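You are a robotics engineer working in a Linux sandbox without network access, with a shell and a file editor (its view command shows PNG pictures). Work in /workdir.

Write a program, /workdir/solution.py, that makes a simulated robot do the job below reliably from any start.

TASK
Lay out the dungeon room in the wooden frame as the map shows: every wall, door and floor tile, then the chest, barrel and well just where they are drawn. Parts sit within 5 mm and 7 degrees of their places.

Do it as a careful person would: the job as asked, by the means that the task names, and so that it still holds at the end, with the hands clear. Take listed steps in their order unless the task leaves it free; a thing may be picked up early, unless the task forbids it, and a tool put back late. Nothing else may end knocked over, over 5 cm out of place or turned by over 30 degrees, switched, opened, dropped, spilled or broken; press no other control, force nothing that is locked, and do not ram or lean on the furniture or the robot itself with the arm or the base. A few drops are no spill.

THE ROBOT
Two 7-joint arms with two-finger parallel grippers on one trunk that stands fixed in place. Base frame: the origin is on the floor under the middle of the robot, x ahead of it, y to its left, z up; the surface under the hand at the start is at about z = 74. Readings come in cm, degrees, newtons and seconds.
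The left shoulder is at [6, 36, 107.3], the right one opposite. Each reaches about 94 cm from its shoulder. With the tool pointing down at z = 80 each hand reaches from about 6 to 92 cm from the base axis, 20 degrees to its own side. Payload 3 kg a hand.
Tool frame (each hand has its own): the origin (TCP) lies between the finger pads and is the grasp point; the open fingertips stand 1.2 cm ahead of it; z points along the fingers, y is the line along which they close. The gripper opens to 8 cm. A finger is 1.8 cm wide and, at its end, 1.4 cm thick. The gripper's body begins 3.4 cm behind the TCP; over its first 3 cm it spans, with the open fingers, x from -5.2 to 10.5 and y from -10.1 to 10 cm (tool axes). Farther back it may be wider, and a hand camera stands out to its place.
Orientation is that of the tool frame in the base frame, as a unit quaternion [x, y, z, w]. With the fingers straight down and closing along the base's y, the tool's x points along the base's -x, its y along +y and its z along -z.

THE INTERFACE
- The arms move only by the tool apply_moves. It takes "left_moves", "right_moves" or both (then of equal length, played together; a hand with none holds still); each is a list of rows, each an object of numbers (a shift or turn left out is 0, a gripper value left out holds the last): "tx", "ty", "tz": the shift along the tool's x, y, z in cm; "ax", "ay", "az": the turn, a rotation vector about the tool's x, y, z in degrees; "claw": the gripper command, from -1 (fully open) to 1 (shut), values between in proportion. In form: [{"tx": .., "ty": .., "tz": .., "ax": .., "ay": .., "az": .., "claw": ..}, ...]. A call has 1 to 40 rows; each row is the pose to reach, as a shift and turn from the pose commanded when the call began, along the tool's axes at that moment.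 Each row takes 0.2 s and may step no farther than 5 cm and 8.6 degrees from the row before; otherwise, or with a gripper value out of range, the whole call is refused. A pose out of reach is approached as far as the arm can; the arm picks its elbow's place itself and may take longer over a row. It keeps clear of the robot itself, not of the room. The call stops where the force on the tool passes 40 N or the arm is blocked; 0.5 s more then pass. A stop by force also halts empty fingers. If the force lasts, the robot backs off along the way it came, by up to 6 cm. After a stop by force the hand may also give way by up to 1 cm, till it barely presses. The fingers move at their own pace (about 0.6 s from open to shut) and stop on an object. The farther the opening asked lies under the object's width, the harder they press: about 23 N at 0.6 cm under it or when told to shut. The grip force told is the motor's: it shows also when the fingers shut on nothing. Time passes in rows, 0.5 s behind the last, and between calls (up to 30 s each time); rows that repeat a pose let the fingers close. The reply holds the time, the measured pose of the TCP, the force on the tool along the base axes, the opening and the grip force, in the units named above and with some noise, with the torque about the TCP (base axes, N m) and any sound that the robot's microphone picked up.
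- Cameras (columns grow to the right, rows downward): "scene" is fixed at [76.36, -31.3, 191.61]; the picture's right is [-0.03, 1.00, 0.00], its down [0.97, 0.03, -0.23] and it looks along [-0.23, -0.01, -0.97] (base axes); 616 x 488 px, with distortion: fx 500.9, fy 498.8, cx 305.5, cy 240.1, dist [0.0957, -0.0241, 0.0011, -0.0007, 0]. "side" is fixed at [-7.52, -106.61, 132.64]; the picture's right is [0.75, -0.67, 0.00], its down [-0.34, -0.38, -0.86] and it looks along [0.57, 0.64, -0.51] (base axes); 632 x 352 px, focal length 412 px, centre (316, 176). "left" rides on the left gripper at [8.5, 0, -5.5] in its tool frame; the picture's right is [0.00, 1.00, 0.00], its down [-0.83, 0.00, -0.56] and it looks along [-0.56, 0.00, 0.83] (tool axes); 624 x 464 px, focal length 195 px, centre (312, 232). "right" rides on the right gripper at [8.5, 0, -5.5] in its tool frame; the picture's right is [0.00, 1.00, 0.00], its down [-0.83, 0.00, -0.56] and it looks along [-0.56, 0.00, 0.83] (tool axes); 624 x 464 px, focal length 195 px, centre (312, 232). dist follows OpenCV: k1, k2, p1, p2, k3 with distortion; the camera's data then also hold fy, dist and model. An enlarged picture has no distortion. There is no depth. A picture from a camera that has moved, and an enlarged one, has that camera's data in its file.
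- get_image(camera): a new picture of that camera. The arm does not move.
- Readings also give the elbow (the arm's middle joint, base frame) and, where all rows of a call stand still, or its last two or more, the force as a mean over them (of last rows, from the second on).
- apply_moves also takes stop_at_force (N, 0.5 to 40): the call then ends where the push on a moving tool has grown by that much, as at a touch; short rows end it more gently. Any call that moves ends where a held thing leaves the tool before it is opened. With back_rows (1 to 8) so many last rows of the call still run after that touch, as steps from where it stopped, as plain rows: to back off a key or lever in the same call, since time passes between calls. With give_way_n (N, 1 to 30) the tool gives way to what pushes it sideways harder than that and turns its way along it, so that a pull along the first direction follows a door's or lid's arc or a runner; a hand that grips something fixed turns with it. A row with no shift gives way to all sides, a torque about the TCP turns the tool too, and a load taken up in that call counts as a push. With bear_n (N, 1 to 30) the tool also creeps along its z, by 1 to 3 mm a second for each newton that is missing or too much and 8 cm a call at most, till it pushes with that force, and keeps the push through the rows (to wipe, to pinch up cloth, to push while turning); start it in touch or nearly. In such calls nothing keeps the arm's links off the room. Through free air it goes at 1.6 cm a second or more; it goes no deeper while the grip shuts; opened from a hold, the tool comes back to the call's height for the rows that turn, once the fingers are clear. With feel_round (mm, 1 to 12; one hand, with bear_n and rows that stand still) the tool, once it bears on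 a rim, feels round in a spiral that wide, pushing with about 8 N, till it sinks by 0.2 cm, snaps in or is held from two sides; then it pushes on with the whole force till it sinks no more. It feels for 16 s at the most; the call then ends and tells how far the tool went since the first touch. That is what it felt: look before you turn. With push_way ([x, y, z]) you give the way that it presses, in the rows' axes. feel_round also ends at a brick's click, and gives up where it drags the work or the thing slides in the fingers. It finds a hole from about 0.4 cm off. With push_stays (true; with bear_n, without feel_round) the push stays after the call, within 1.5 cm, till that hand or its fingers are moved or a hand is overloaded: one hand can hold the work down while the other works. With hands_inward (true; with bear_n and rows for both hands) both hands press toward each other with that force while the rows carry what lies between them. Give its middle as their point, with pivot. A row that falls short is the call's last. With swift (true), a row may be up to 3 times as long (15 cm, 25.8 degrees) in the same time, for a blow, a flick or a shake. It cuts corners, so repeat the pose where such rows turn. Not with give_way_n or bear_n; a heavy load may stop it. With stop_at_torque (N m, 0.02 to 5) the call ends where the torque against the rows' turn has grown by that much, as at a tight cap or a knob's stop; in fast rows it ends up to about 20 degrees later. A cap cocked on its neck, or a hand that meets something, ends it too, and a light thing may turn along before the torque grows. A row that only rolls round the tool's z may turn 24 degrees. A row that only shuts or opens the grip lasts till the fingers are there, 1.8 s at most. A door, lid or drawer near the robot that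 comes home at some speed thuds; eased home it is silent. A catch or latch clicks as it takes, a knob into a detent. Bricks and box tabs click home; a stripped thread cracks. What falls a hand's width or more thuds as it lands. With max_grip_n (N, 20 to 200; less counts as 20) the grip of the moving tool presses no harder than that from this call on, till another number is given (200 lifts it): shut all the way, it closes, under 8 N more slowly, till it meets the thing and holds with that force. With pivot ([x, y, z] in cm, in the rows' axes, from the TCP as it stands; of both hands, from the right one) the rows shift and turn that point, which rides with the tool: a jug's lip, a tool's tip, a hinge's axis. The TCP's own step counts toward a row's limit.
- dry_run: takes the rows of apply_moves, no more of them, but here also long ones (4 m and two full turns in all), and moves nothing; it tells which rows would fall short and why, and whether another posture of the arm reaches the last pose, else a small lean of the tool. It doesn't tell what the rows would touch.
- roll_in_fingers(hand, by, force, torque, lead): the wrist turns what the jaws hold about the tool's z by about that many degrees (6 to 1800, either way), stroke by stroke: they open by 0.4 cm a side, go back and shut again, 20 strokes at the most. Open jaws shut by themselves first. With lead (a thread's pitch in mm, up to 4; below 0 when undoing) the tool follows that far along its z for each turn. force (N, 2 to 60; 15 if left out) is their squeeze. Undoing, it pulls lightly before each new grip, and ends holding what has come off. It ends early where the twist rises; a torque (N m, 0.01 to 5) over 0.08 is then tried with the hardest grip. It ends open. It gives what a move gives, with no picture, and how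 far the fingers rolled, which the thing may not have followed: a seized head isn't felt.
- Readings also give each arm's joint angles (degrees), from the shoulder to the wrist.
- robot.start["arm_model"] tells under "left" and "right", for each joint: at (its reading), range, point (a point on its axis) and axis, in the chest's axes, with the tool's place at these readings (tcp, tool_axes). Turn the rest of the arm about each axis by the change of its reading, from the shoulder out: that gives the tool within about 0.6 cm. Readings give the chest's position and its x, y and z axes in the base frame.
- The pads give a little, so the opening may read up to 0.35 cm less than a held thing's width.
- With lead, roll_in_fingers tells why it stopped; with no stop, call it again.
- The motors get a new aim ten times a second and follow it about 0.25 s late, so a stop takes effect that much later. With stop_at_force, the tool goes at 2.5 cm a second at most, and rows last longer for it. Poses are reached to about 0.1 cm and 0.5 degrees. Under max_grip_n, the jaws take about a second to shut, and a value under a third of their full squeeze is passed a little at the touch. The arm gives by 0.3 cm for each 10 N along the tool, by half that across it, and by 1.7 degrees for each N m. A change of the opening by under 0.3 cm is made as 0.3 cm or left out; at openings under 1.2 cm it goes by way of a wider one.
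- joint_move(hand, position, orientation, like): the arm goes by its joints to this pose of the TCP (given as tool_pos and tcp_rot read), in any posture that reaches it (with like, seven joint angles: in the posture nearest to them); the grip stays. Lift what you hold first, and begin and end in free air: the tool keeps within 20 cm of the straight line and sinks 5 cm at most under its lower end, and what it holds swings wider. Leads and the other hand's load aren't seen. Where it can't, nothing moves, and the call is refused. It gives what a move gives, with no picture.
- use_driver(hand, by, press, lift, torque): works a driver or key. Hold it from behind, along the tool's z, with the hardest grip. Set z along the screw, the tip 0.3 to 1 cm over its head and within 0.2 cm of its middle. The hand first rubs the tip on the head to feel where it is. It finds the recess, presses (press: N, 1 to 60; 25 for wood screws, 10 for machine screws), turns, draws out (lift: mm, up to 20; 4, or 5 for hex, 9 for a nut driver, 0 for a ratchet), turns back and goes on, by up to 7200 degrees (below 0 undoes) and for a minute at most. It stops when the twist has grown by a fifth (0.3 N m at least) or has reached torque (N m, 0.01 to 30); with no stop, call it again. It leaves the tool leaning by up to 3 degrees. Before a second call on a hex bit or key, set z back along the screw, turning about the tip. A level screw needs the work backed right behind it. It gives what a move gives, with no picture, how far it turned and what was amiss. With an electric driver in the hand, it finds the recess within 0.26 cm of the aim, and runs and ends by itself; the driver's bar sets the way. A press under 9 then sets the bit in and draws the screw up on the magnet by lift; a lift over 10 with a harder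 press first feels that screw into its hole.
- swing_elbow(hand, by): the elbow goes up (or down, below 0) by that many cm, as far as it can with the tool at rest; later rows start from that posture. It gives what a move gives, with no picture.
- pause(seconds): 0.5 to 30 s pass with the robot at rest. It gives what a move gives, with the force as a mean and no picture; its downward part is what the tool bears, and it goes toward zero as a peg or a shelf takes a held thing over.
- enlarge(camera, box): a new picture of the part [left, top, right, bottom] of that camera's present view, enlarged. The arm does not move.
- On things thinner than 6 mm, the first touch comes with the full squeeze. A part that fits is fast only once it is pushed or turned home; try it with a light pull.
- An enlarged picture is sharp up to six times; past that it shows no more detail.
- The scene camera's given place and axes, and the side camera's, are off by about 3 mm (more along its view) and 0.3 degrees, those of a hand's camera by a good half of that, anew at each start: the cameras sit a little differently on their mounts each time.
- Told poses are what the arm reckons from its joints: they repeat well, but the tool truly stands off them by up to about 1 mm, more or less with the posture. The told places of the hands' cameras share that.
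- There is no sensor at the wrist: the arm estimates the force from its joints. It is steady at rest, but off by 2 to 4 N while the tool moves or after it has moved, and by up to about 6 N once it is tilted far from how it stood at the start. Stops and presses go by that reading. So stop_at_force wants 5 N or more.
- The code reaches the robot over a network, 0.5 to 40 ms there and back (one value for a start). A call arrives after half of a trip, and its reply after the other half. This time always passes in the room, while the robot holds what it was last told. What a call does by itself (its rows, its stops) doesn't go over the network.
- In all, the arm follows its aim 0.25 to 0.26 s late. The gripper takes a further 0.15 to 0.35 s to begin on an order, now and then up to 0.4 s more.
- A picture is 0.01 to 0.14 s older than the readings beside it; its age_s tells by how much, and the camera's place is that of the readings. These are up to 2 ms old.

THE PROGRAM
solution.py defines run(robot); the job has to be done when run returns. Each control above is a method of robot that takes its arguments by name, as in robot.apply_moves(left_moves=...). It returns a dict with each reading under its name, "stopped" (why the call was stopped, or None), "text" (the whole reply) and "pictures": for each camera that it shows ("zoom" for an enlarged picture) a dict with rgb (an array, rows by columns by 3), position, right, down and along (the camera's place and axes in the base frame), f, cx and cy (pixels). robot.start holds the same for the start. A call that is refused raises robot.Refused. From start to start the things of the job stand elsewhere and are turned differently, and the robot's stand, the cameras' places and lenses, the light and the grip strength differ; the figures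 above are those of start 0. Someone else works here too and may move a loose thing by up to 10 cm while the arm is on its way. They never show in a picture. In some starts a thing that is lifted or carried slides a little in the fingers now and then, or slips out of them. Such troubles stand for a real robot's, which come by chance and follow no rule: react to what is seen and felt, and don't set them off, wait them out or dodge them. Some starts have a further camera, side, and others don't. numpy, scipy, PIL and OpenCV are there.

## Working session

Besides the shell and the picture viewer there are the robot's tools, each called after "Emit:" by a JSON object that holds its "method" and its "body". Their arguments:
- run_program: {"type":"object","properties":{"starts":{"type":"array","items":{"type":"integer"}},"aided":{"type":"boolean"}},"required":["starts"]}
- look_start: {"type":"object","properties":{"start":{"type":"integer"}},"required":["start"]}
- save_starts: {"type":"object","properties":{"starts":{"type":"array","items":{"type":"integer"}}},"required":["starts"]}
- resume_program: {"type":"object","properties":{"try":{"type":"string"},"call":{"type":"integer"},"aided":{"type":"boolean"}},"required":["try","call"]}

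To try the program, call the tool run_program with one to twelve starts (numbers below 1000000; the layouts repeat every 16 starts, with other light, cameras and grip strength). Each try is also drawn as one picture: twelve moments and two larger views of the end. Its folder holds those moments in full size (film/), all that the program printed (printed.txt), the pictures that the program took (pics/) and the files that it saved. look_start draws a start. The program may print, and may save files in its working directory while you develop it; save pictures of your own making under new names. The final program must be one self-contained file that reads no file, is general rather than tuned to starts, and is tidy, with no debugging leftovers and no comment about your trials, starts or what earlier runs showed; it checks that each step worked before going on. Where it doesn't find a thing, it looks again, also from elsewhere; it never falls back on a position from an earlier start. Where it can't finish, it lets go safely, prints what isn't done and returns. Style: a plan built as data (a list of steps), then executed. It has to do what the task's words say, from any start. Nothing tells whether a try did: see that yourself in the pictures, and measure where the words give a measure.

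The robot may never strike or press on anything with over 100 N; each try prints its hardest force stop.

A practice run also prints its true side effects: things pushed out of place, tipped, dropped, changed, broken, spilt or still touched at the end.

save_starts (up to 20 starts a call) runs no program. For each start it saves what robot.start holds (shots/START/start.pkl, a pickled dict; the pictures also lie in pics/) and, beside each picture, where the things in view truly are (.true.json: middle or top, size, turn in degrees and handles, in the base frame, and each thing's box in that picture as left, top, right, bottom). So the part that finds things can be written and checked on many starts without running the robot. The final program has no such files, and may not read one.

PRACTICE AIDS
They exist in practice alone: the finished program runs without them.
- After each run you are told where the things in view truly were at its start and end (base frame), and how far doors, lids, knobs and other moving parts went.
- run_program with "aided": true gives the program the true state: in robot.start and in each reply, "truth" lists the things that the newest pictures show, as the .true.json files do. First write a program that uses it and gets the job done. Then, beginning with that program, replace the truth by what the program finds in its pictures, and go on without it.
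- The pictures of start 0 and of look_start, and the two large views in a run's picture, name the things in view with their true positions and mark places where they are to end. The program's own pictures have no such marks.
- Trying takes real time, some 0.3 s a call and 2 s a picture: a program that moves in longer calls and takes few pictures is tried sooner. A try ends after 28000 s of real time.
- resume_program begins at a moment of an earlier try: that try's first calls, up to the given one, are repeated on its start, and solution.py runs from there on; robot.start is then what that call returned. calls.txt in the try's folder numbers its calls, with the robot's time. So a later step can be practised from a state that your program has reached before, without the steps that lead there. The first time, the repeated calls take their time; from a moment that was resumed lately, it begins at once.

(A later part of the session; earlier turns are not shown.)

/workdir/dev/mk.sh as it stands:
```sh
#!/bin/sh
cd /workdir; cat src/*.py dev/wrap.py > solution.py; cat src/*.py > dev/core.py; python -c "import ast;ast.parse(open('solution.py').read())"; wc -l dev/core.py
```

```bash
cd /workdir; cat src/k_work.py src/l_job.py
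```

```text
# ---------------------------------------------------------------------------- looking and handling

def orient(arm, eye):
    """Find and measure the frame and the map. Returns the scene and what the map shows."""
    def look_from(pose, points=None):
        if stopped := arm.move(pose):
            raise Stuck(stopped)
        arm.square_elbow()
        return eye.look(points)

    for x, y in ((48, -36), (50, -22), (48, -50), (56, -36)):
        views = [look_from(hand_pose((x, y, TABLE_ABOUT + 28)))]
        frame = find_frame(views[0])
        if frame is not None:
            break
    else:
        raise Stuck("the frame was not found")
    rim = carried(frame, corners(grown(FRAME.blocks[0], 0.8)))
    for yaw, x, lean in ((-90, 0, 0), (0, -4, -28), (0, 0, 0), (90, 0, 0), (180, 0, 0)):
        views.append(look_from(frame @ hand_pose((x, 0, 14), yaw, lean), rim))
    for x, y, z in ((-5, 6, 29), (-9, 0, 27), (-7, 14, 27), (-7, -8, 30)):
        views.append(look_from(frame @ hand_pose((x, y, z), 0, 40)))
        frame, eye.correction, misfit = calibrate(views, frame)
        board = find_board(views[-1])
        if board is not None and misfit < 0.6:
            view = eye.look(carried(board, PLAN_CORNERS * 1.15))
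            board = find_board(view)
            if board is not None and (drawing := read_map(view, board)):
                return Scene(frame, board), drawing
    raise Stuck("the map could not be read")


@dataclass
class Hold:
    """A piece in the fingers."""
    piece: Body
    grasp: Grasp
    hand: np.ndarray        # the hand's pose in the piece's axes, as last seen


class Worker:
    """Looks at pieces and handles them, and keeps the scene up to date."""

    # Where the hand looks over the mat from: radius and bearing from the shoulder, turn and lean.
    LOOKOUTS = ([(34, bearing, 0, 0) for bearing in (-56, -28, 0, 28, 56)]
                + [(52, bearing, 0, 0) for bearing in (48, 18, -18, -48)]
                + [(64, -36, 0, 0), (64, 32, 0, 0)]
                + [(74, bearing, 180, -18) for bearing in (35, 17, -20, -38)])

    def __init__(self, arm, eye, scene):
        self.arm, self.eye, self.scene = arm, eye, scene
        self.planner = Planner(scene, arm)
        self.hold = None

    def lost(self, piece, what):
        """Note that the piece has to be looked for. Returns the trouble to raise."""
        self.scene.lose(piece)
        return Trouble(f"the {piece.kind} {what}", piece.middle)

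    # ---- moving

    def feel(self):
        """Keep the held piece with the hand, and notice when it is gone."""
        if hold := self.hold:
            hold.piece.pose = self.arm.pose @ inverse(hold.hand)
            if self.arm.opening < hold.grasp.width - 0.65 or self.arm.dropped:
                self.hold = None
                raise self.lost(hold.piece, "slipped out of the fingers")

    def press(self, *goals, **options):
        """Move where a stop is no trouble. Returns why it stopped early, or None."""
        stopped = self.arm.move(*goals, **options)
        self.feel()
        return stopped

    def move(self, *goals, **options):
        if stopped := self.press(*goals, **options):
            raise Trouble(stopped, self.arm.pose[:3, 3])

    def route(self, goal, opening=None):
        poses = self.planner.route(goal, max(self.arm.opening, opening or 0), self.hold and self.hold.piece)
        if poses is None:
            raise Trouble("there is no free way for the hand")
        return poses

    def go(self, goal, opening=None):
        if not self.hold:
            self.unwind()
        self.move(*self.route(goal, opening), opening=opening, step=2.8 if self.hold else 4.5)
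        self.arm.square_elbow()
        self.feel()

    def unwind(self):
        """If the arm has wound up, bring it back to an easy posture, high over the table."""
        if self.arm.wound:
            self.press(*self.route(self.arm.home))
            if length((self.arm.pose - self.arm.home)[:3, 3]) < 12:
                self.arm.unwind()
                self.feel()

    def rise(self):
        """Go straight up till the fingers are over the walls."""
        clear = self.scene.table + FRAME_FLOOR + WALL_TOP + TIP + 0.8
        if self.arm.pose[2, 3] < clear:
            self.move(at_height(self.arm.pose, clear), step=1.5)

    # ---- looking

    def look_from(self, poses, points=None):
        """A view from the first of these poses that the hand can get to, or None."""
        for pose in poses:
            if self.planner.is_free(pose, 2.5) and self.planner.route(pose, WIDE_OPEN):
                self.go(pose, WIDE_OPEN)
                return self.eye.look(points)
        return None

    def close_up(self, piece, margin=1.0):
        return self.eye.look(carried(piece.pose, corners(grown(piece.form.bounds, margin))))

    def look_over_mat(self, shift):
        arm, table = self.arm, self.scene.table
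        views = [self.look_from(hand_pose(arm.around(radius - back, bearing + shift, table + z),
                                          bearing + shift + turn, lean)
                                for back, z in ((0, 26), (4, 30)))
                 for radius, bearing, turn, lean in self.LOOKOUTS]
        return [view for view in views if view]

    def look_at_faces(self, piece, side):
        """A view in which a face of the piece's wall shows, or None."""
        return self.look_from(piece.pose @ upright(yaw=side * yaw) @ hand_pose((x, 0, 13), 0, lean)
                              for x, lean in ((-1, 0), (2, -15), (-6, 20), (7, -35))
                              for yaw in (90, 60, -90, -120))

    def inspect(self, place):
        """Measure the heights around a place from three sides, and revise the scene by them."""
        arm, relief = self.arm, Relief(self.scene.table)
        bearing = arm.bearing(place)
        radius = np.clip(length((place - arm.shoulder)[:2]), 34, 70)
        turns = sorted((-90, 20, 130), reverse=bool(arm.roll(arm.pose) > 0))
        for turn in turns:
            first = self.look_from(hand_pose(arm.around(radius - back, bearing, relief.table + 16 + up),
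                                             bearing + turn)
                                   for back, up in ((0, 0), (3, 1), (6, 2), (10, 4), (15, 6)))
            if first:
                middle, views = arm.pose, [first]
                for x, y in ((-1.0, 1.75), (-1.0, -1.75), (2.0, 0.0)):
                    self.move(middle @ shifted(x, y))
                    views.append(self.eye.look())
                relief.add(views)
        if relief.views:
            self.scene.revise(relief, place)

    def confirm(self, piece, view):
        """See that the piece, and those by it, stand as they are thought to."""
        scene, before = self.scene, piece.pose
        if scene.fit(piece, [view], (0.5, 0.25, 0.15)) < 0.55:
            piece.pose = before
            if not piece.inspected:
                raise self.lost(piece, "is not where it was seen")
        elif not piece.inspected and (spot := scene.surprise(view, piece.place)) is not None:
            piece.inspected = True
            raise Trouble(f"something by the {piece.kind} has moved", spot)

    def look_at_held(self):
        view = self.close_up(self.hold.piece)
        self.feel()
        return view

    def shifted_too_far(self):
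        self.press(self.arm.pose)
        return Trouble(f"the {self.hold.piece.kind} has shifted too far in the fingers")

    def watch(self):
        """See how the held tile lies in the fingers now."""
        hold, view = self.hold, self.look_at_held()
        pose, likeness = hold.piece.skin.find(view, hold.piece, view.hand, *Skin.IN_FINGERS)
        if likeness < Skin.ALIKE:
            raise self.shifted_too_far()
        hold.piece.pose, hold.hand = pose, inverse(pose) @ view.hand

    def find_again(self, piece, motions):
        """See where a piece that was let go or pushed lies now."""
        view = self.close_up(piece)
        pose, likeness = piece.skin.find(view, piece, view.hand, *motions)
        if likeness < Skin.ALIKE:
            raise self.lost(piece, "is not where it was left")
        piece.pose = pose

    # ---- handling

    def take(self, piece, grasp):
        arm, scene = self.arm, self.scene
        self.go(self.planner.backed_off(piece.pose @ grasp.before), grasp.opening)
        if scene.on_mat(piece):
            self.confirm(piece, self.eye.look())
        piece.inspected, hand = False, piece.pose @ grasp.before
        above = self.planner.backed_off(hand)
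        if not (stopped := arm.move(above, above, hand, stop_at_force=10)):
            arm.grip(0)
        if stopped or not -0.45 < arm.opening - grasp.width < 0.35:
            arm.grip(grasp.opening)
            arm.move(above, step=1.5)
            raise self.lost(piece, "was not between the fingers")
        scene.loose.remove(piece)
        piece.former.append(piece.place)
        self.hold = Hold(piece, grasp, grasp.pose)
        if not grasp.square:
            self.feel()

    def memorise(self):
        """Measure the piece that was just gripped on the mat, and note how it looks."""
        hold = self.hold
        view = self.close_up(hold.piece)
        if self.scene.fit(hold.piece, [view], (0.4, 0.2, 0.1)) < 0.55:
            self.let_go()
            raise self.lost(hold.piece, "is not gripped as planned")
        hold.hand, hold.piece.skin = inverse(hold.piece.pose) @ view.hand, Skin(view, hold.piece)

    def let_go(self):
        hold, self.hold = self.hold, None
        self.scene.loose.append(hold.piece)
        self.arm.grip(min(hold.grasp.width + 0.8, WIDE_OPEN))
        self.rise()

    def seat(self, way, bias):
        """Bring the held piece down a way into the frame. Returns whether it sits at the end."""
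        hold = self.hold
        self.watch()
        if length(turn_of(inverse(hold.grasp.pose) @ hold.hand)) > 20 or not self.planner.allows(hold, way):
            raise self.shifted_too_far()
        far, near, low, last = (shifted(*bias * way.outward) @ pose for pose in way.hands(hold.hand))
        self.press(far, far, near, near, low, low, last, raised(last, -0.08), step=0.3, stop_at_force=9)
        self.watch()
        return hold.piece.is_at(way.poses[-1], 0.3, 0.22, 4.0)

    def put_tile(self, way):
        """Set the held tile into the frame, let it go and see that it stays."""
        hold, piece = self.hold, self.hold.piece
        self.memorise()
        self.go(way.hands(hold.hand)[0])
        for bias in (0.03, 0.13, -0.07, 0.2):
            if self.seat(way, bias):
                break
            far = way.hands(hold.hand)[0]
            self.move(*[at_height(self.arm.pose, far[2, 3])] * 2, far, step=0.5)
        else:
            raise Trouble(f"the {piece.kind} does not go down", piece.place)
        self.let_go()
        piece.pose = upright(*piece.place[:2], way.level, yaw_of(piece.pose))
        self.find_again(piece, Skin.LET_GO)

    def put_prop(self, way):
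        """Stand the held prop in the room, let it go and see where it stays."""
        hold, prop = self.hold, self.hold.piece
        self.memorise()
        above, *_, last = way.hands(hold.hand)
        self.go(above)
        colours = self.scene.colours(prop, [self.look_at_held()])
        if colours.overlap(prop.pose, colours.views) < Colours.ALIKE <= colours.fitted(prop.pose)[0]:
            raise self.shifted_too_far()
        self.press(above, above, raised(last, -0.08), step=0.3, stop_at_force=9)
        self.let_go()
        prop.pose = way.poses[-1]
        overlap, prop.pose = self.scene.colours(prop, [self.close_up(prop, 2.0)]).fitted(prop.pose)
        if overlap < Colours.ALIKE or not prop.is_at(way.poses[-1], *IN_PLACE):
            raise self.lost(prop, "does not stand where it was left")

    def put_down(self, way):
        """Lower the held piece onto the mat, let it go and see how it stands."""
        piece, (above, last) = self.hold.piece, way.hands(self.hold.hand)
        self.go(above)
        self.press(raised(last, -0.3), step=0.25, stop_at_force=8)
        self.let_go()
        piece.pose = way.poses[-1]
        if tilt_of(piece.pose) > 1:
            raise self.lost(piece, "is let go on its edge or side")
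        self.confirm(piece, self.close_up(piece, 2.5))

    def carry_out(self, move):
        hand = move.piece.pose @ move.grasp.before
        try:
            self.take(move.piece, move.grasp)
            put_in = self.put_prop if move.piece.kind in PROPS else self.put_tile
            (put_in if move.way.precise else self.put_down)(move.way)
        except Trouble:
            self.planner.note_setback(move, hand)
            raise

    def set_aside(self, piece):
        """Carry the piece to a free spot, else drag it; or first move what is in the way of that."""
        blocked = []
        while blocked.count(piece) < 2:
            move = piece not in blocked and self.planner.move_aside(piece) or self.planner.drag(piece)
            if not move:
                break
            if move.blockers:
                blocked.append(piece)
                piece = move.blockers[0]
            elif isinstance(move, Move):
                return self.carry_out(move)
            else:
                self.drag(move)
                raise self.lost(piece, "was dragged, as it could not be taken where it lay")
        raise self.lost(piece, "cannot be taken where it lies")

    def drag(self, drag):
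        piece, before = drag.piece, drag.piece.middle
        self.go(self.planner.backed_off(drag.hand), 0)
        if self.scene.on_mat(piece):
            self.confirm(piece, self.eye.look())
        hand = shifted(*piece.middle - before) @ drag.hand
        above = self.planner.backed_off(hand)
        self.move(above, above, raised(hand, 0.6), stop_at_force=10)
        self.press(raised(hand, -0.6), step=0.1, stop_at_force=6)
        hand = raised(self.arm.pose, -0.12)
        self.press(hand, hand, shifted(*drag.shift) @ hand, step=0.4, stop_at_force=20)
        piece.pose = shifted(*(self.arm.pose - hand)[:2, 3]) @ piece.pose
        self.move(raised(self.arm.pose, 0.6), self.planner.backed_off(self.arm.pose), step=1.0)

    def lay_down(self):
        """Put the held piece on a free spot of the mat, as near to upright as the hand allows."""
        self.unwind()
        piece = self.hold.piece
        for landing in landings(piece):
            ways = sorted(self.planner.ways_aside(piece, landing),
                          key=lambda way: way.cost + length(turn_of(inverse(piece.pose) @ way.poses[0])) / 90)
            for way in ways:
                poses = way.hands(self.hold.hand)
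                if (hand_tilt(poses[0]) < MOST_TILT and self.planner.allows(self.hold, way)
                        and self.planner.route(poses[0], self.arm.opening, piece) and self.arm.reaches(*poses)):
                    return self.put_down(way)
        self.put_down_here()
        raise self.lost(piece, "found no room on the mat")

    def put_down_here(self):
        """Lower the held piece till it meets something, and let it go."""
        self.press(raised(self.arm.pose, self.scene.table - self.hold.piece.bottom),
                   step=0.25, stop_at_force=6)
        self.let_go()

    def free_tile(self, tile, shift):
        """Draw a floor tile that the fingers cannot get behind by its top, or else take it out again."""
        drag = shift is not None and self.planner.drag_at(tile, tile.place + PAVING * UP, [(shift, [])])
        if drag and not drag.blockers:
            self.drag(drag)
            raise Trouble(f"the {tile.kind} was drawn by its top", tile.place)
        self.scene.loosen(tile, tile.pose)
        self.set_aside(tile)

    def push(self, tile, goal):
        """Slide a floor tile with the fingertips, along the side on which it is farthest off.

        One that rides on a neighbour is pushed off it, by its raised edge and from over the walls.
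        """
        if not (rides := tilt_of(tile.pose) > 5):
            tile.pose = upright(*tile.place[:2], goal[2, 3], yaw_of(tile.pose))
        miss, askew = goal[:3, 3] - tile.place, wrapped(yaw_of(inverse(goal) @ tile.pose), 90)
        direction = max((side * goal[:3, axis] for axis in (0, 1) for side in (-1, 1)),
                        key=(tile.pose[:3, 2] if rides else miss).dot)
        height, run_up, beyond = (1.45, 1.2, 0.3) if rides else (0.25, 0.6 + abs(askew) / 25, 0.0)
        ahead, shift = direction * (HALF + FINGER_WIDTH / 2), direction * (direction @ miss + beyond)
        tips = tile.place - ahead + (miss[2] + height + TIP) * UP
        for turn in (0, 180):
            yaw = np.degrees(np.arctan2(direction[1], direction[0])) + turn
            start, end = hand_pose(tips - run_up * direction, yaw), hand_pose(tips + shift, yaw)
            blockers = self.scene.blockers(hands([start], 1.5), -0.1)
            if blockers is not None and self.arm.leeway(start) > 0:
                break
        else:
            return self.free_tile(tile, None if rides or abs(askew) > 5 else miss)
        if blockers:
            return self.set_aside(blockers[0])
        self.go(raised(start, 3.0), 1.5)
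        tile.skin = Skin(self.close_up(tile), tile)
        self.move(start, stop_at_force=10)
        self.press(end, step=0.25, stop_at_force=10)
        reached, back = self.arm.pose[:3, 3] + ahead, shifted(*-0.4 * direction) @ self.arm.pose
        self.move(back, back, raised(back, 3.0), step=1.0)
        tile.pose = upright(*(tile.place + shift)[:2], goal[2, 3], yaw_of(tile.pose) - askew)
        inner = carried(tile.pose, tile.form.probes)
        if rides or any(other.gap_to(inner) < 0 for other in self.scene.laid if other is not tile):
            raise Trouble(f"the {tile.kind} was pushed off or against a neighbour", tile.place)
        self.find_again(tile, Skin.SLID)
        # Whatever it looks like, the tile cannot lie where the fingers have been.
        tile.pose = shifted(*direction * max(direction @ (reached - tile.place), 0)) @ tile.pose


# ---------------------------------------------------------------------------- executing the plan

class Job:
    """Always does the first step of the plan that is not done; a step may come undone again."""

    def __init__(self, worker, plan):
        self.worker, self.scene, self.plan = worker, worker.scene, plan
        self.lays = [step for step in plan if isinstance(step, Lay)]
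        self.pieces = {}            # for each Lay, the piece that was put there
        self.doubts = []            # places that have to be inspected
        self.tried, self.finished = set(), set()
        self.attempts = Counter()   # for each step, while so many pieces are laid
        self.actions = {Recover: self.recover, Survey: self.survey, Tidy: self.tidy, Lay: self.lay,
                        Push: self.push, KeepInReach: self.keep_in_reach, Check: self.check}

    def is_done(self, step):
        match step:
            case Recover():
                return not (self.worker.hold or self.doubts)
            case Survey():
                return not self.missing()
            case Tidy():
                return not self.scene.astray()
            case Lay():
                return self.pieces.get(step) in self.scene.laid
            case Push(lay):
                return self.is_done(lay) and self.pieces[lay].is_at(self.goal(lay), 0.36, 0.3, 5)
        return step in self.finished

    def undone(self):
        return [step for step in self.plan if not self.is_done(step)]

    def goal(self, lay):
        return self.scene.in_frame(lay.place)

    def wanted(self):
        return Counter(lay.kind for lay in self.lays if not self.is_done(lay))

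    def stock(self):
        return Counter(piece.kind for piece in self.scene.loose)

    def missing(self):
        return self.wanted() - self.stock()

    def surplus(self):
        return self.stock() - self.wanted()

    def execute(self):
        while undone := self.undone():
            step = undone[0]
            self.tried.add(step)
            self.attempts[step, len(self.scene.laid)] += 1
            if self.attempts[step, len(self.scene.laid)] > step.patience:
                raise Stuck(f"{step} failed too often")
            try:
                self.actions[type(step)](step)
            except (Trouble, self.worker.arm.robot.Refused) as trouble:
                print(f"{step}: {trouble}")
                if getattr(trouble, "place", None) is not None:
                    self.doubts.append(trouble.place)
            self.accept()

    def accept(self):
        """Count just those pieces as laid that are seen to lie where a step has tried to put them."""
        for lay in self.lays:
            bounds = (FINGER_ROOM + 1, 0.7, 15) if Push(lay) in self.plan else IN_PLACE
            if self.is_done(lay) and not (piece := self.pieces[lay]).is_at(self.goal(lay), *bounds):
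                self.scene.loosen(piece, piece.pose)
            for piece in self.scene.loose:
                if (lay in self.tried and not self.is_done(lay) and piece.kind == lay.kind
                        and piece.is_at(self.goal(lay), *bounds)):
                    self.scene.loose.remove(piece)
                    self.scene.laid.append(piece)
                    self.pieces = {other: own for other, own in self.pieces.items() if own is not piece}
                    self.pieces[lay] = piece

    def recover(self, _):
        if self.worker.hold:
            return self.worker.lay_down()
        self.worker.rise()
        place = self.doubts[0]
        self.doubts = [other for other in self.doubts if length((other - place)[:2]) > 6]
        self.worker.inspect(place)

    def survey(self, step):
        """Look over the whole mat, and again at what is unclear; inspect what may be missing."""
        worker, scene = self.worker, self.scene
        views = worker.look_over_mat((0, 6, -6)[(self.attempts[step, len(scene.laid)] - 1) % 3])
        for side in (1, -1, 0):
            scene.recognise(views)
            unclear = [piece for piece in scene.loose if piece.kind is None or piece.doubtful
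                       or (side < 0 and self.missing() and piece.kind in self.surplus())]
            if not side or not (unclear or self.missing()):
                break
            views += filter(None, [worker.look_at_faces(piece, side) for piece in unclear])
        for piece in unclear:           # a kind that does not show is the one that is left over
            kinds = [kind for kind in self.missing() if FORMS[kind] is piece.form]
            if piece.kind is None and not piece.doubtful and len(kinds) == 1:
                piece.kind = kinds[0]
        if missing := self.missing():
            strangers = joined(sorted((piece for piece in scene.loose if piece.kind == kind),
                                      key=attrgetter("match"))[:count] for kind, count in self.surplus().items())
            scene.loose = [piece for piece in scene.loose if piece not in strangers]
            scene.lost = [Body(FORMS[kind], np.eye(4), kind) for kind in missing.elements()]
            self.doubts += [piece.place for piece in strangers or [scene.frame]]

    def tidy(self, _):
        self.worker.set_aside(max(self.scene.astray(), key=attrgetter("bottom")))

    def lay(self, step):
        worker = self.worker
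        pieces = [piece for piece in self.scene.loose if piece.kind == step.kind]
        move = worker.planner.best_move(pieces, ways_in(step, self.scene))
        if move is None:
            worker.set_aside(max(pieces, key=lambda piece: worker.arm.leeway(hand_pose(piece.place))))
        elif move.blockers:
            worker.set_aside(move.blockers[0])
        else:
            worker.carry_out(move)

    def push(self, step):
        self.worker.push(self.pieces[step.lay], self.goal(step.lay))

    def keep_in_reach(self, step):
        finished = Scene(self.scene.frame.pose, self.scene.board.pose)
        finished.laid = [Body(FORMS[lay.kind], self.goal(lay)) for lay in self.lays if lay.kind not in PROPS]
        planner = Planner(finished, self.worker.arm)
        prop = next(piece for piece in self.scene.loose if piece.kind == step.kind)
        if planner.best_move([prop], planner.ways_aside(prop)):
            self.finished.add(step)
        else:
            self.worker.set_aside(prop)

    def check(self, step):
        for prop in [piece for piece in self.scene.laid if piece.kind in PROPS]:
            self.scene.lose(prop)
        self.worker.inspect(self.scene.frame.place)
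        self.accept()
        if self.undone()[0] == step:
            self.finished.add(step)


def run(robot):
    arm, job = Arm(robot, "right"), None
    try:
        other = Arm(robot, "left")
        other.move(hand_pose((32, min(other.pose[1, 3], 20), 112)), hand_pose((30, 34, 112)))
        eye = Eye(robot, arm)
        scene, drawing = orient(arm, eye)
        job = Job(Worker(arm, eye, scene), build_plan(drawing))
        job.execute()
        print("The room is laid out.")
    except (Stuck, robot.Refused) as reason:
        print(f"Stopped: {reason}. Not done:", "; ".join(map(str, job.undone())) if job else "everything")
    with suppress(Trouble, robot.Refused):
        if job and job.worker.hold:
            job.worker.put_down_here()
    arm.move(at_height(arm.pose, max(arm.pose[2, 3], TABLE_ABOUT + 16)), hand_pose((45, -36, 102)))
```

```bash
cd /workdir; cat dev/wrap.py | head -80; dev/mk.sh; rm -rf /tmp/src_before_035; cp -r src /tmp/src_before_035; df -h /workdir | tail -1
```

```text
# ---- development logging (not part of the final program)
import pickle, time, traceback, io, base64, zlib
np.set_printoptions(suppress=True, linewidth=200, precision=2)
_out=open('log.txt','w'); _log=[]; _S={'n':0,'clock':0,'calls':0}; _snaps=[]; _RESUME=None
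def P(*a): print(f"[{_S['clock']:.0f} p{_S['n']-1}]",*a,file=_out,flush=True)
def _p(T): return np.r_[T[:3,3],turn_of(T)].round(2)
def _q(T): return f'({T[0,3]:.1f},{T[1,3]:.1f},{T[2,3]:.1f} y{yaw_of(T):.0f} t{tilt_of(T):.0f})'
def _wrap(cls,name,after=None,before=None):
    f=getattr(cls,name)
    def g(*a,**k):
        if before: before(*a,**k)
        t=time.time(); r=f(*a,**k)
        if after: after(r,time.time()-t,*a,**k)
        return r
    setattr(cls,name,g)
def _note(r,t,arm,reply):
    _S['clock']=reply.get('clock',0); _S['reply']=reply
    if r: P('  STOP',r[:110],arm.pose[:3,3],reply.get(arm.hand+'_ft_force'),arm.opening)
    if 'sound' in reply.get('text','') or 'thud' in reply.get('text',''): P('  SOUND',[l for l in reply['text'].split('\n') if 'sound' in l or 'thud' in l])
_wrap(Arm,'note',_note)
def _look(v,t,eye,*a):
    v.n=_S['n']; _S['n']+=1
    _log.append(dict(tag='view',n=v.n,opening=v.opening,pic=dict(rgb=cv2.imencode('.png',v.rgb.astype(np.uint8))[1],f=v.focal,cx=v.centre[0]+.5,cy=v.centre[1]+.5,right=v.told[:3,0],down=v.told[:3,1],along=v.told[:3,2],position=v.told[:3,3])))
_wrap(Eye,'look',_look)
def _mv(r,t,arm,*g,**k):
    if r=='the hand fell short': P('  SHORT',_p(g[-1]),_p(arm.pose),_S['reply'].get(arm.hand+'_joint angles'),_S['reply']['text'][:200])
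_wrap(Arm,'move',_mv)
_wrap(Arm,'grip',lambda r,t,arm,o:P('  grip',round(o,2),'->',arm.opening,_S['reply'].get(arm.hand+'_finger_force'),_S['reply'].get(arm.hand+'_ft_force')))
_wrap(Arm,'reaches',lambda r,t,arm,*g:r or P('  dry run refuses',g[-1][:3,3],arm.angles(g[-1]),round(arm.leeway(g[-1]),1),'from',arm.pose[:3,3],arm.angles(arm.pose),_S['dry'][:400]))
def _state(sc): return dict(laid=[(p.kind,p.pose) for p in sc.laid],loose=[(p.kind,p.pose) for p in sc.loose],lost=[(p.kind,p.pose) for p in sc.lost])
def _rec(r,t,sc,views):
    P(f'recognise {t:.0f}s',len(sc.loose),' '.join(f'{p.kind}{"?"*int(p.doubtful)}({p.place[0]:.1f},{p.place[1]:.1f},{yaw_of(p.pose):.0f}{"T"*int(tilt_of(p.pose)>5)})' for p in sc.loose))
    _log.append(dict(tag='survey',views=[v.n for v in views],**_state(sc)))
_wrap(Scene,'recognise',_rec)
def _rev0(sc,relief,place):
    _S['rev']={p:p.pose for p in sc.laid+sc.loose+sc.lost}
    _log.append(dict(tag='revise',views=[v.n for v in relief.views],place=place,**_state(sc)))
    P('  through',[(p.kind,round(relief.seen_through(p)/len(p.form.faces[0]),3)) for p in sc.laid+sc.loose if relief.seen_through(p)>0.03*len(p.form.faces[0])])
_wrap(Scene,'revise',lambda r,t,sc,rel,pl:P(f' REVISE {t:.0f}s at',pl.round(1),[v.n for v in rel.views],[f'{p.kind}{_q(w)}->{_q(p.pose)}' for p,w in _S['rev'].items() if p.pose is not w],'lost',[p.kind for p in sc.lost]),_rev0)
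def _fit(r,t,sc,p,views,*o):
    if len(views)==1 and o[:1]!=((0.25,0.15),):
        d=inverse(_S['was'])@p.pose; P(f'  fit {r:.2f} moved',_p(d)[[0,1,5]]); _log.append(dict(tag='fit',view=views[0].n,kind=p.kind,was=_S['was'],pose=p.pose,loose=[(q.kind,q.pose) for q in sc.besides(p)],laid=[(q.kind,q.pose) for q in sc.laid]))
_wrap(Scene,'fit',_fit,lambda sc,p,*a:_S.update(was=p.pose))
_wrap(Skin,'__init__',lambda r,t,s,v,p:setattr(s,'ref',(v.n,p.pose)))
def _find(r,t,s,v,p,ax,m,*a,**k):
    if m is Skin.SHOVED[0]:
        d=_p(inverse(p.pose)@r[0])
        if r[1]<0.4 or length(d[:2])>0.4 or abs(d[5])>5: P(f'  remeasure {p.kind} {_q(p.pose)} {r[1]:.2f}',d[[0,1,5]])
        return
    P(f'  skin {r[1]:.2f} in hand axes',_p(inverse(v.hand)@r[0]@inverse(p.pose)@v.hand),'at',_p(inverse(_S['job'].scene.frame.pose)@r[0]))
    _log.append(dict(tag='skin',ref=s.ref,view=v.n,kind=p.kind,was=p.pose,pose=r[0],like=r[1],held=m is Skin.IN_FINGERS[0]))
_wrap(Skin,'find',_find)
def _co(w,m):
    a=w.arm; P(' MOVE',m.piece.kind,_q(m.piece.pose),'hand',a.angles(m.piece.pose@m.grasp.pose).round(),'->',_q(m.way.poses[-1]),a.angles(m.way.poses[-1]@m.grasp.pose).round(),f'w{m.grasp.width:.2f} c{m.grasp.cost:.1f} s{m.grasp.skew},{m.grasp.sweep} way{m.way.cost:.1f}','' if m.way.precise else 'ASIDE')
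_wrap(Worker,'carry_out',None,_co)
_wrap(Worker,'seat',lambda r,t,j,way,*a:P('  seat',r,_p(inverse(way.poses[-1])@j.hold.piece.pose),_S['reply'].get('right_ft_force')))
for _n in ('recover','survey','tidy','lay','push','keep_in_reach','check'):
    _wrap(Job,_n,None,lambda j,s:P('STEP',f"#{len(_snaps)-1}",s,'j',np.round(j.worker.arm.joints[:3]),'off',j.worker.arm.offset))
_wrap(Arm,'unwind',lambda r,t,a:P('  UNWOUND',a.joints),lambda a:P('  UNWIND',a.joints))
_wrap(Planner,'drag',lambda r,t,p,b:P('  DRAG',b.kind,round(t),r and (p.arm.angles(r.hand),r.shift,p.arm.leeway(r.hand),[b.kind for b in r.blockers])))
_wrap(Scene,'search_by_colour',lambda r,t,s,p,*a:P('  colour',p.kind,round(r[0],2),r[1] is not None and _q(r[1])))
def _cf(r,t,c,pose,*a):
    if len(c.views)==1: P('  colour fit',round(r[0],2),_p(inverse(pose)@r[1])); _log.append(dict(tag='colour',view=c.views[0][0].n,form=[k for k,f in FORMS.items() if f is c.prop_form][0],was=pose,pose=r[1]))
_wrap(Colours,'fitted',_cf)
def _ov(r,t,c,pose,views):
    if views is c.views: P('  colour in hand',round(r,2)); _log.append(dict(tag='colour',view=c.views[0][0].n,form=[k for k,f in FORMS.items() if f is c.prop_form][0],was=pose,pose=pose))
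_wrap(Colours,'overlap',_ov)
class _Pk(pickle.Pickler):
    def persistent_id(self,o):
        if isinstance(o,(Form,type)):
            for k,v in globals().items():
                if v is o and not k.startswith('_') and (isinstance(o,Form) or o.__module__==Job.__module__): return k
class _Up(pickle.Unpickler):
    def persistent_load(self,k): return globals()[k]
def _snap(job):
    _S['job']=job; w=job.worker; f=io.BytesIO()
    _Pk(f).dump(dict(job={k:v for k,v in vars(job).items() if k not in('worker','actions')},setbacks=w.planner.setbacks,hold=w.hold,shoulder=w.arm.shoulder,eye=dict(mount=w.eye.mount,correction=w.eye.correction,whole=dict(rgb=np.zeros(w.eye.whole['rgb'].shape,np.uint8),**{k:w.eye.whole[k] for k in('f','cx','cy')}))))
    _snaps.append((_S['calls'],_S['clock'],zlib.compress(f.getvalue())))
2714 dev/core.py
/dev/vda        252G   13G   70G  15% /
```

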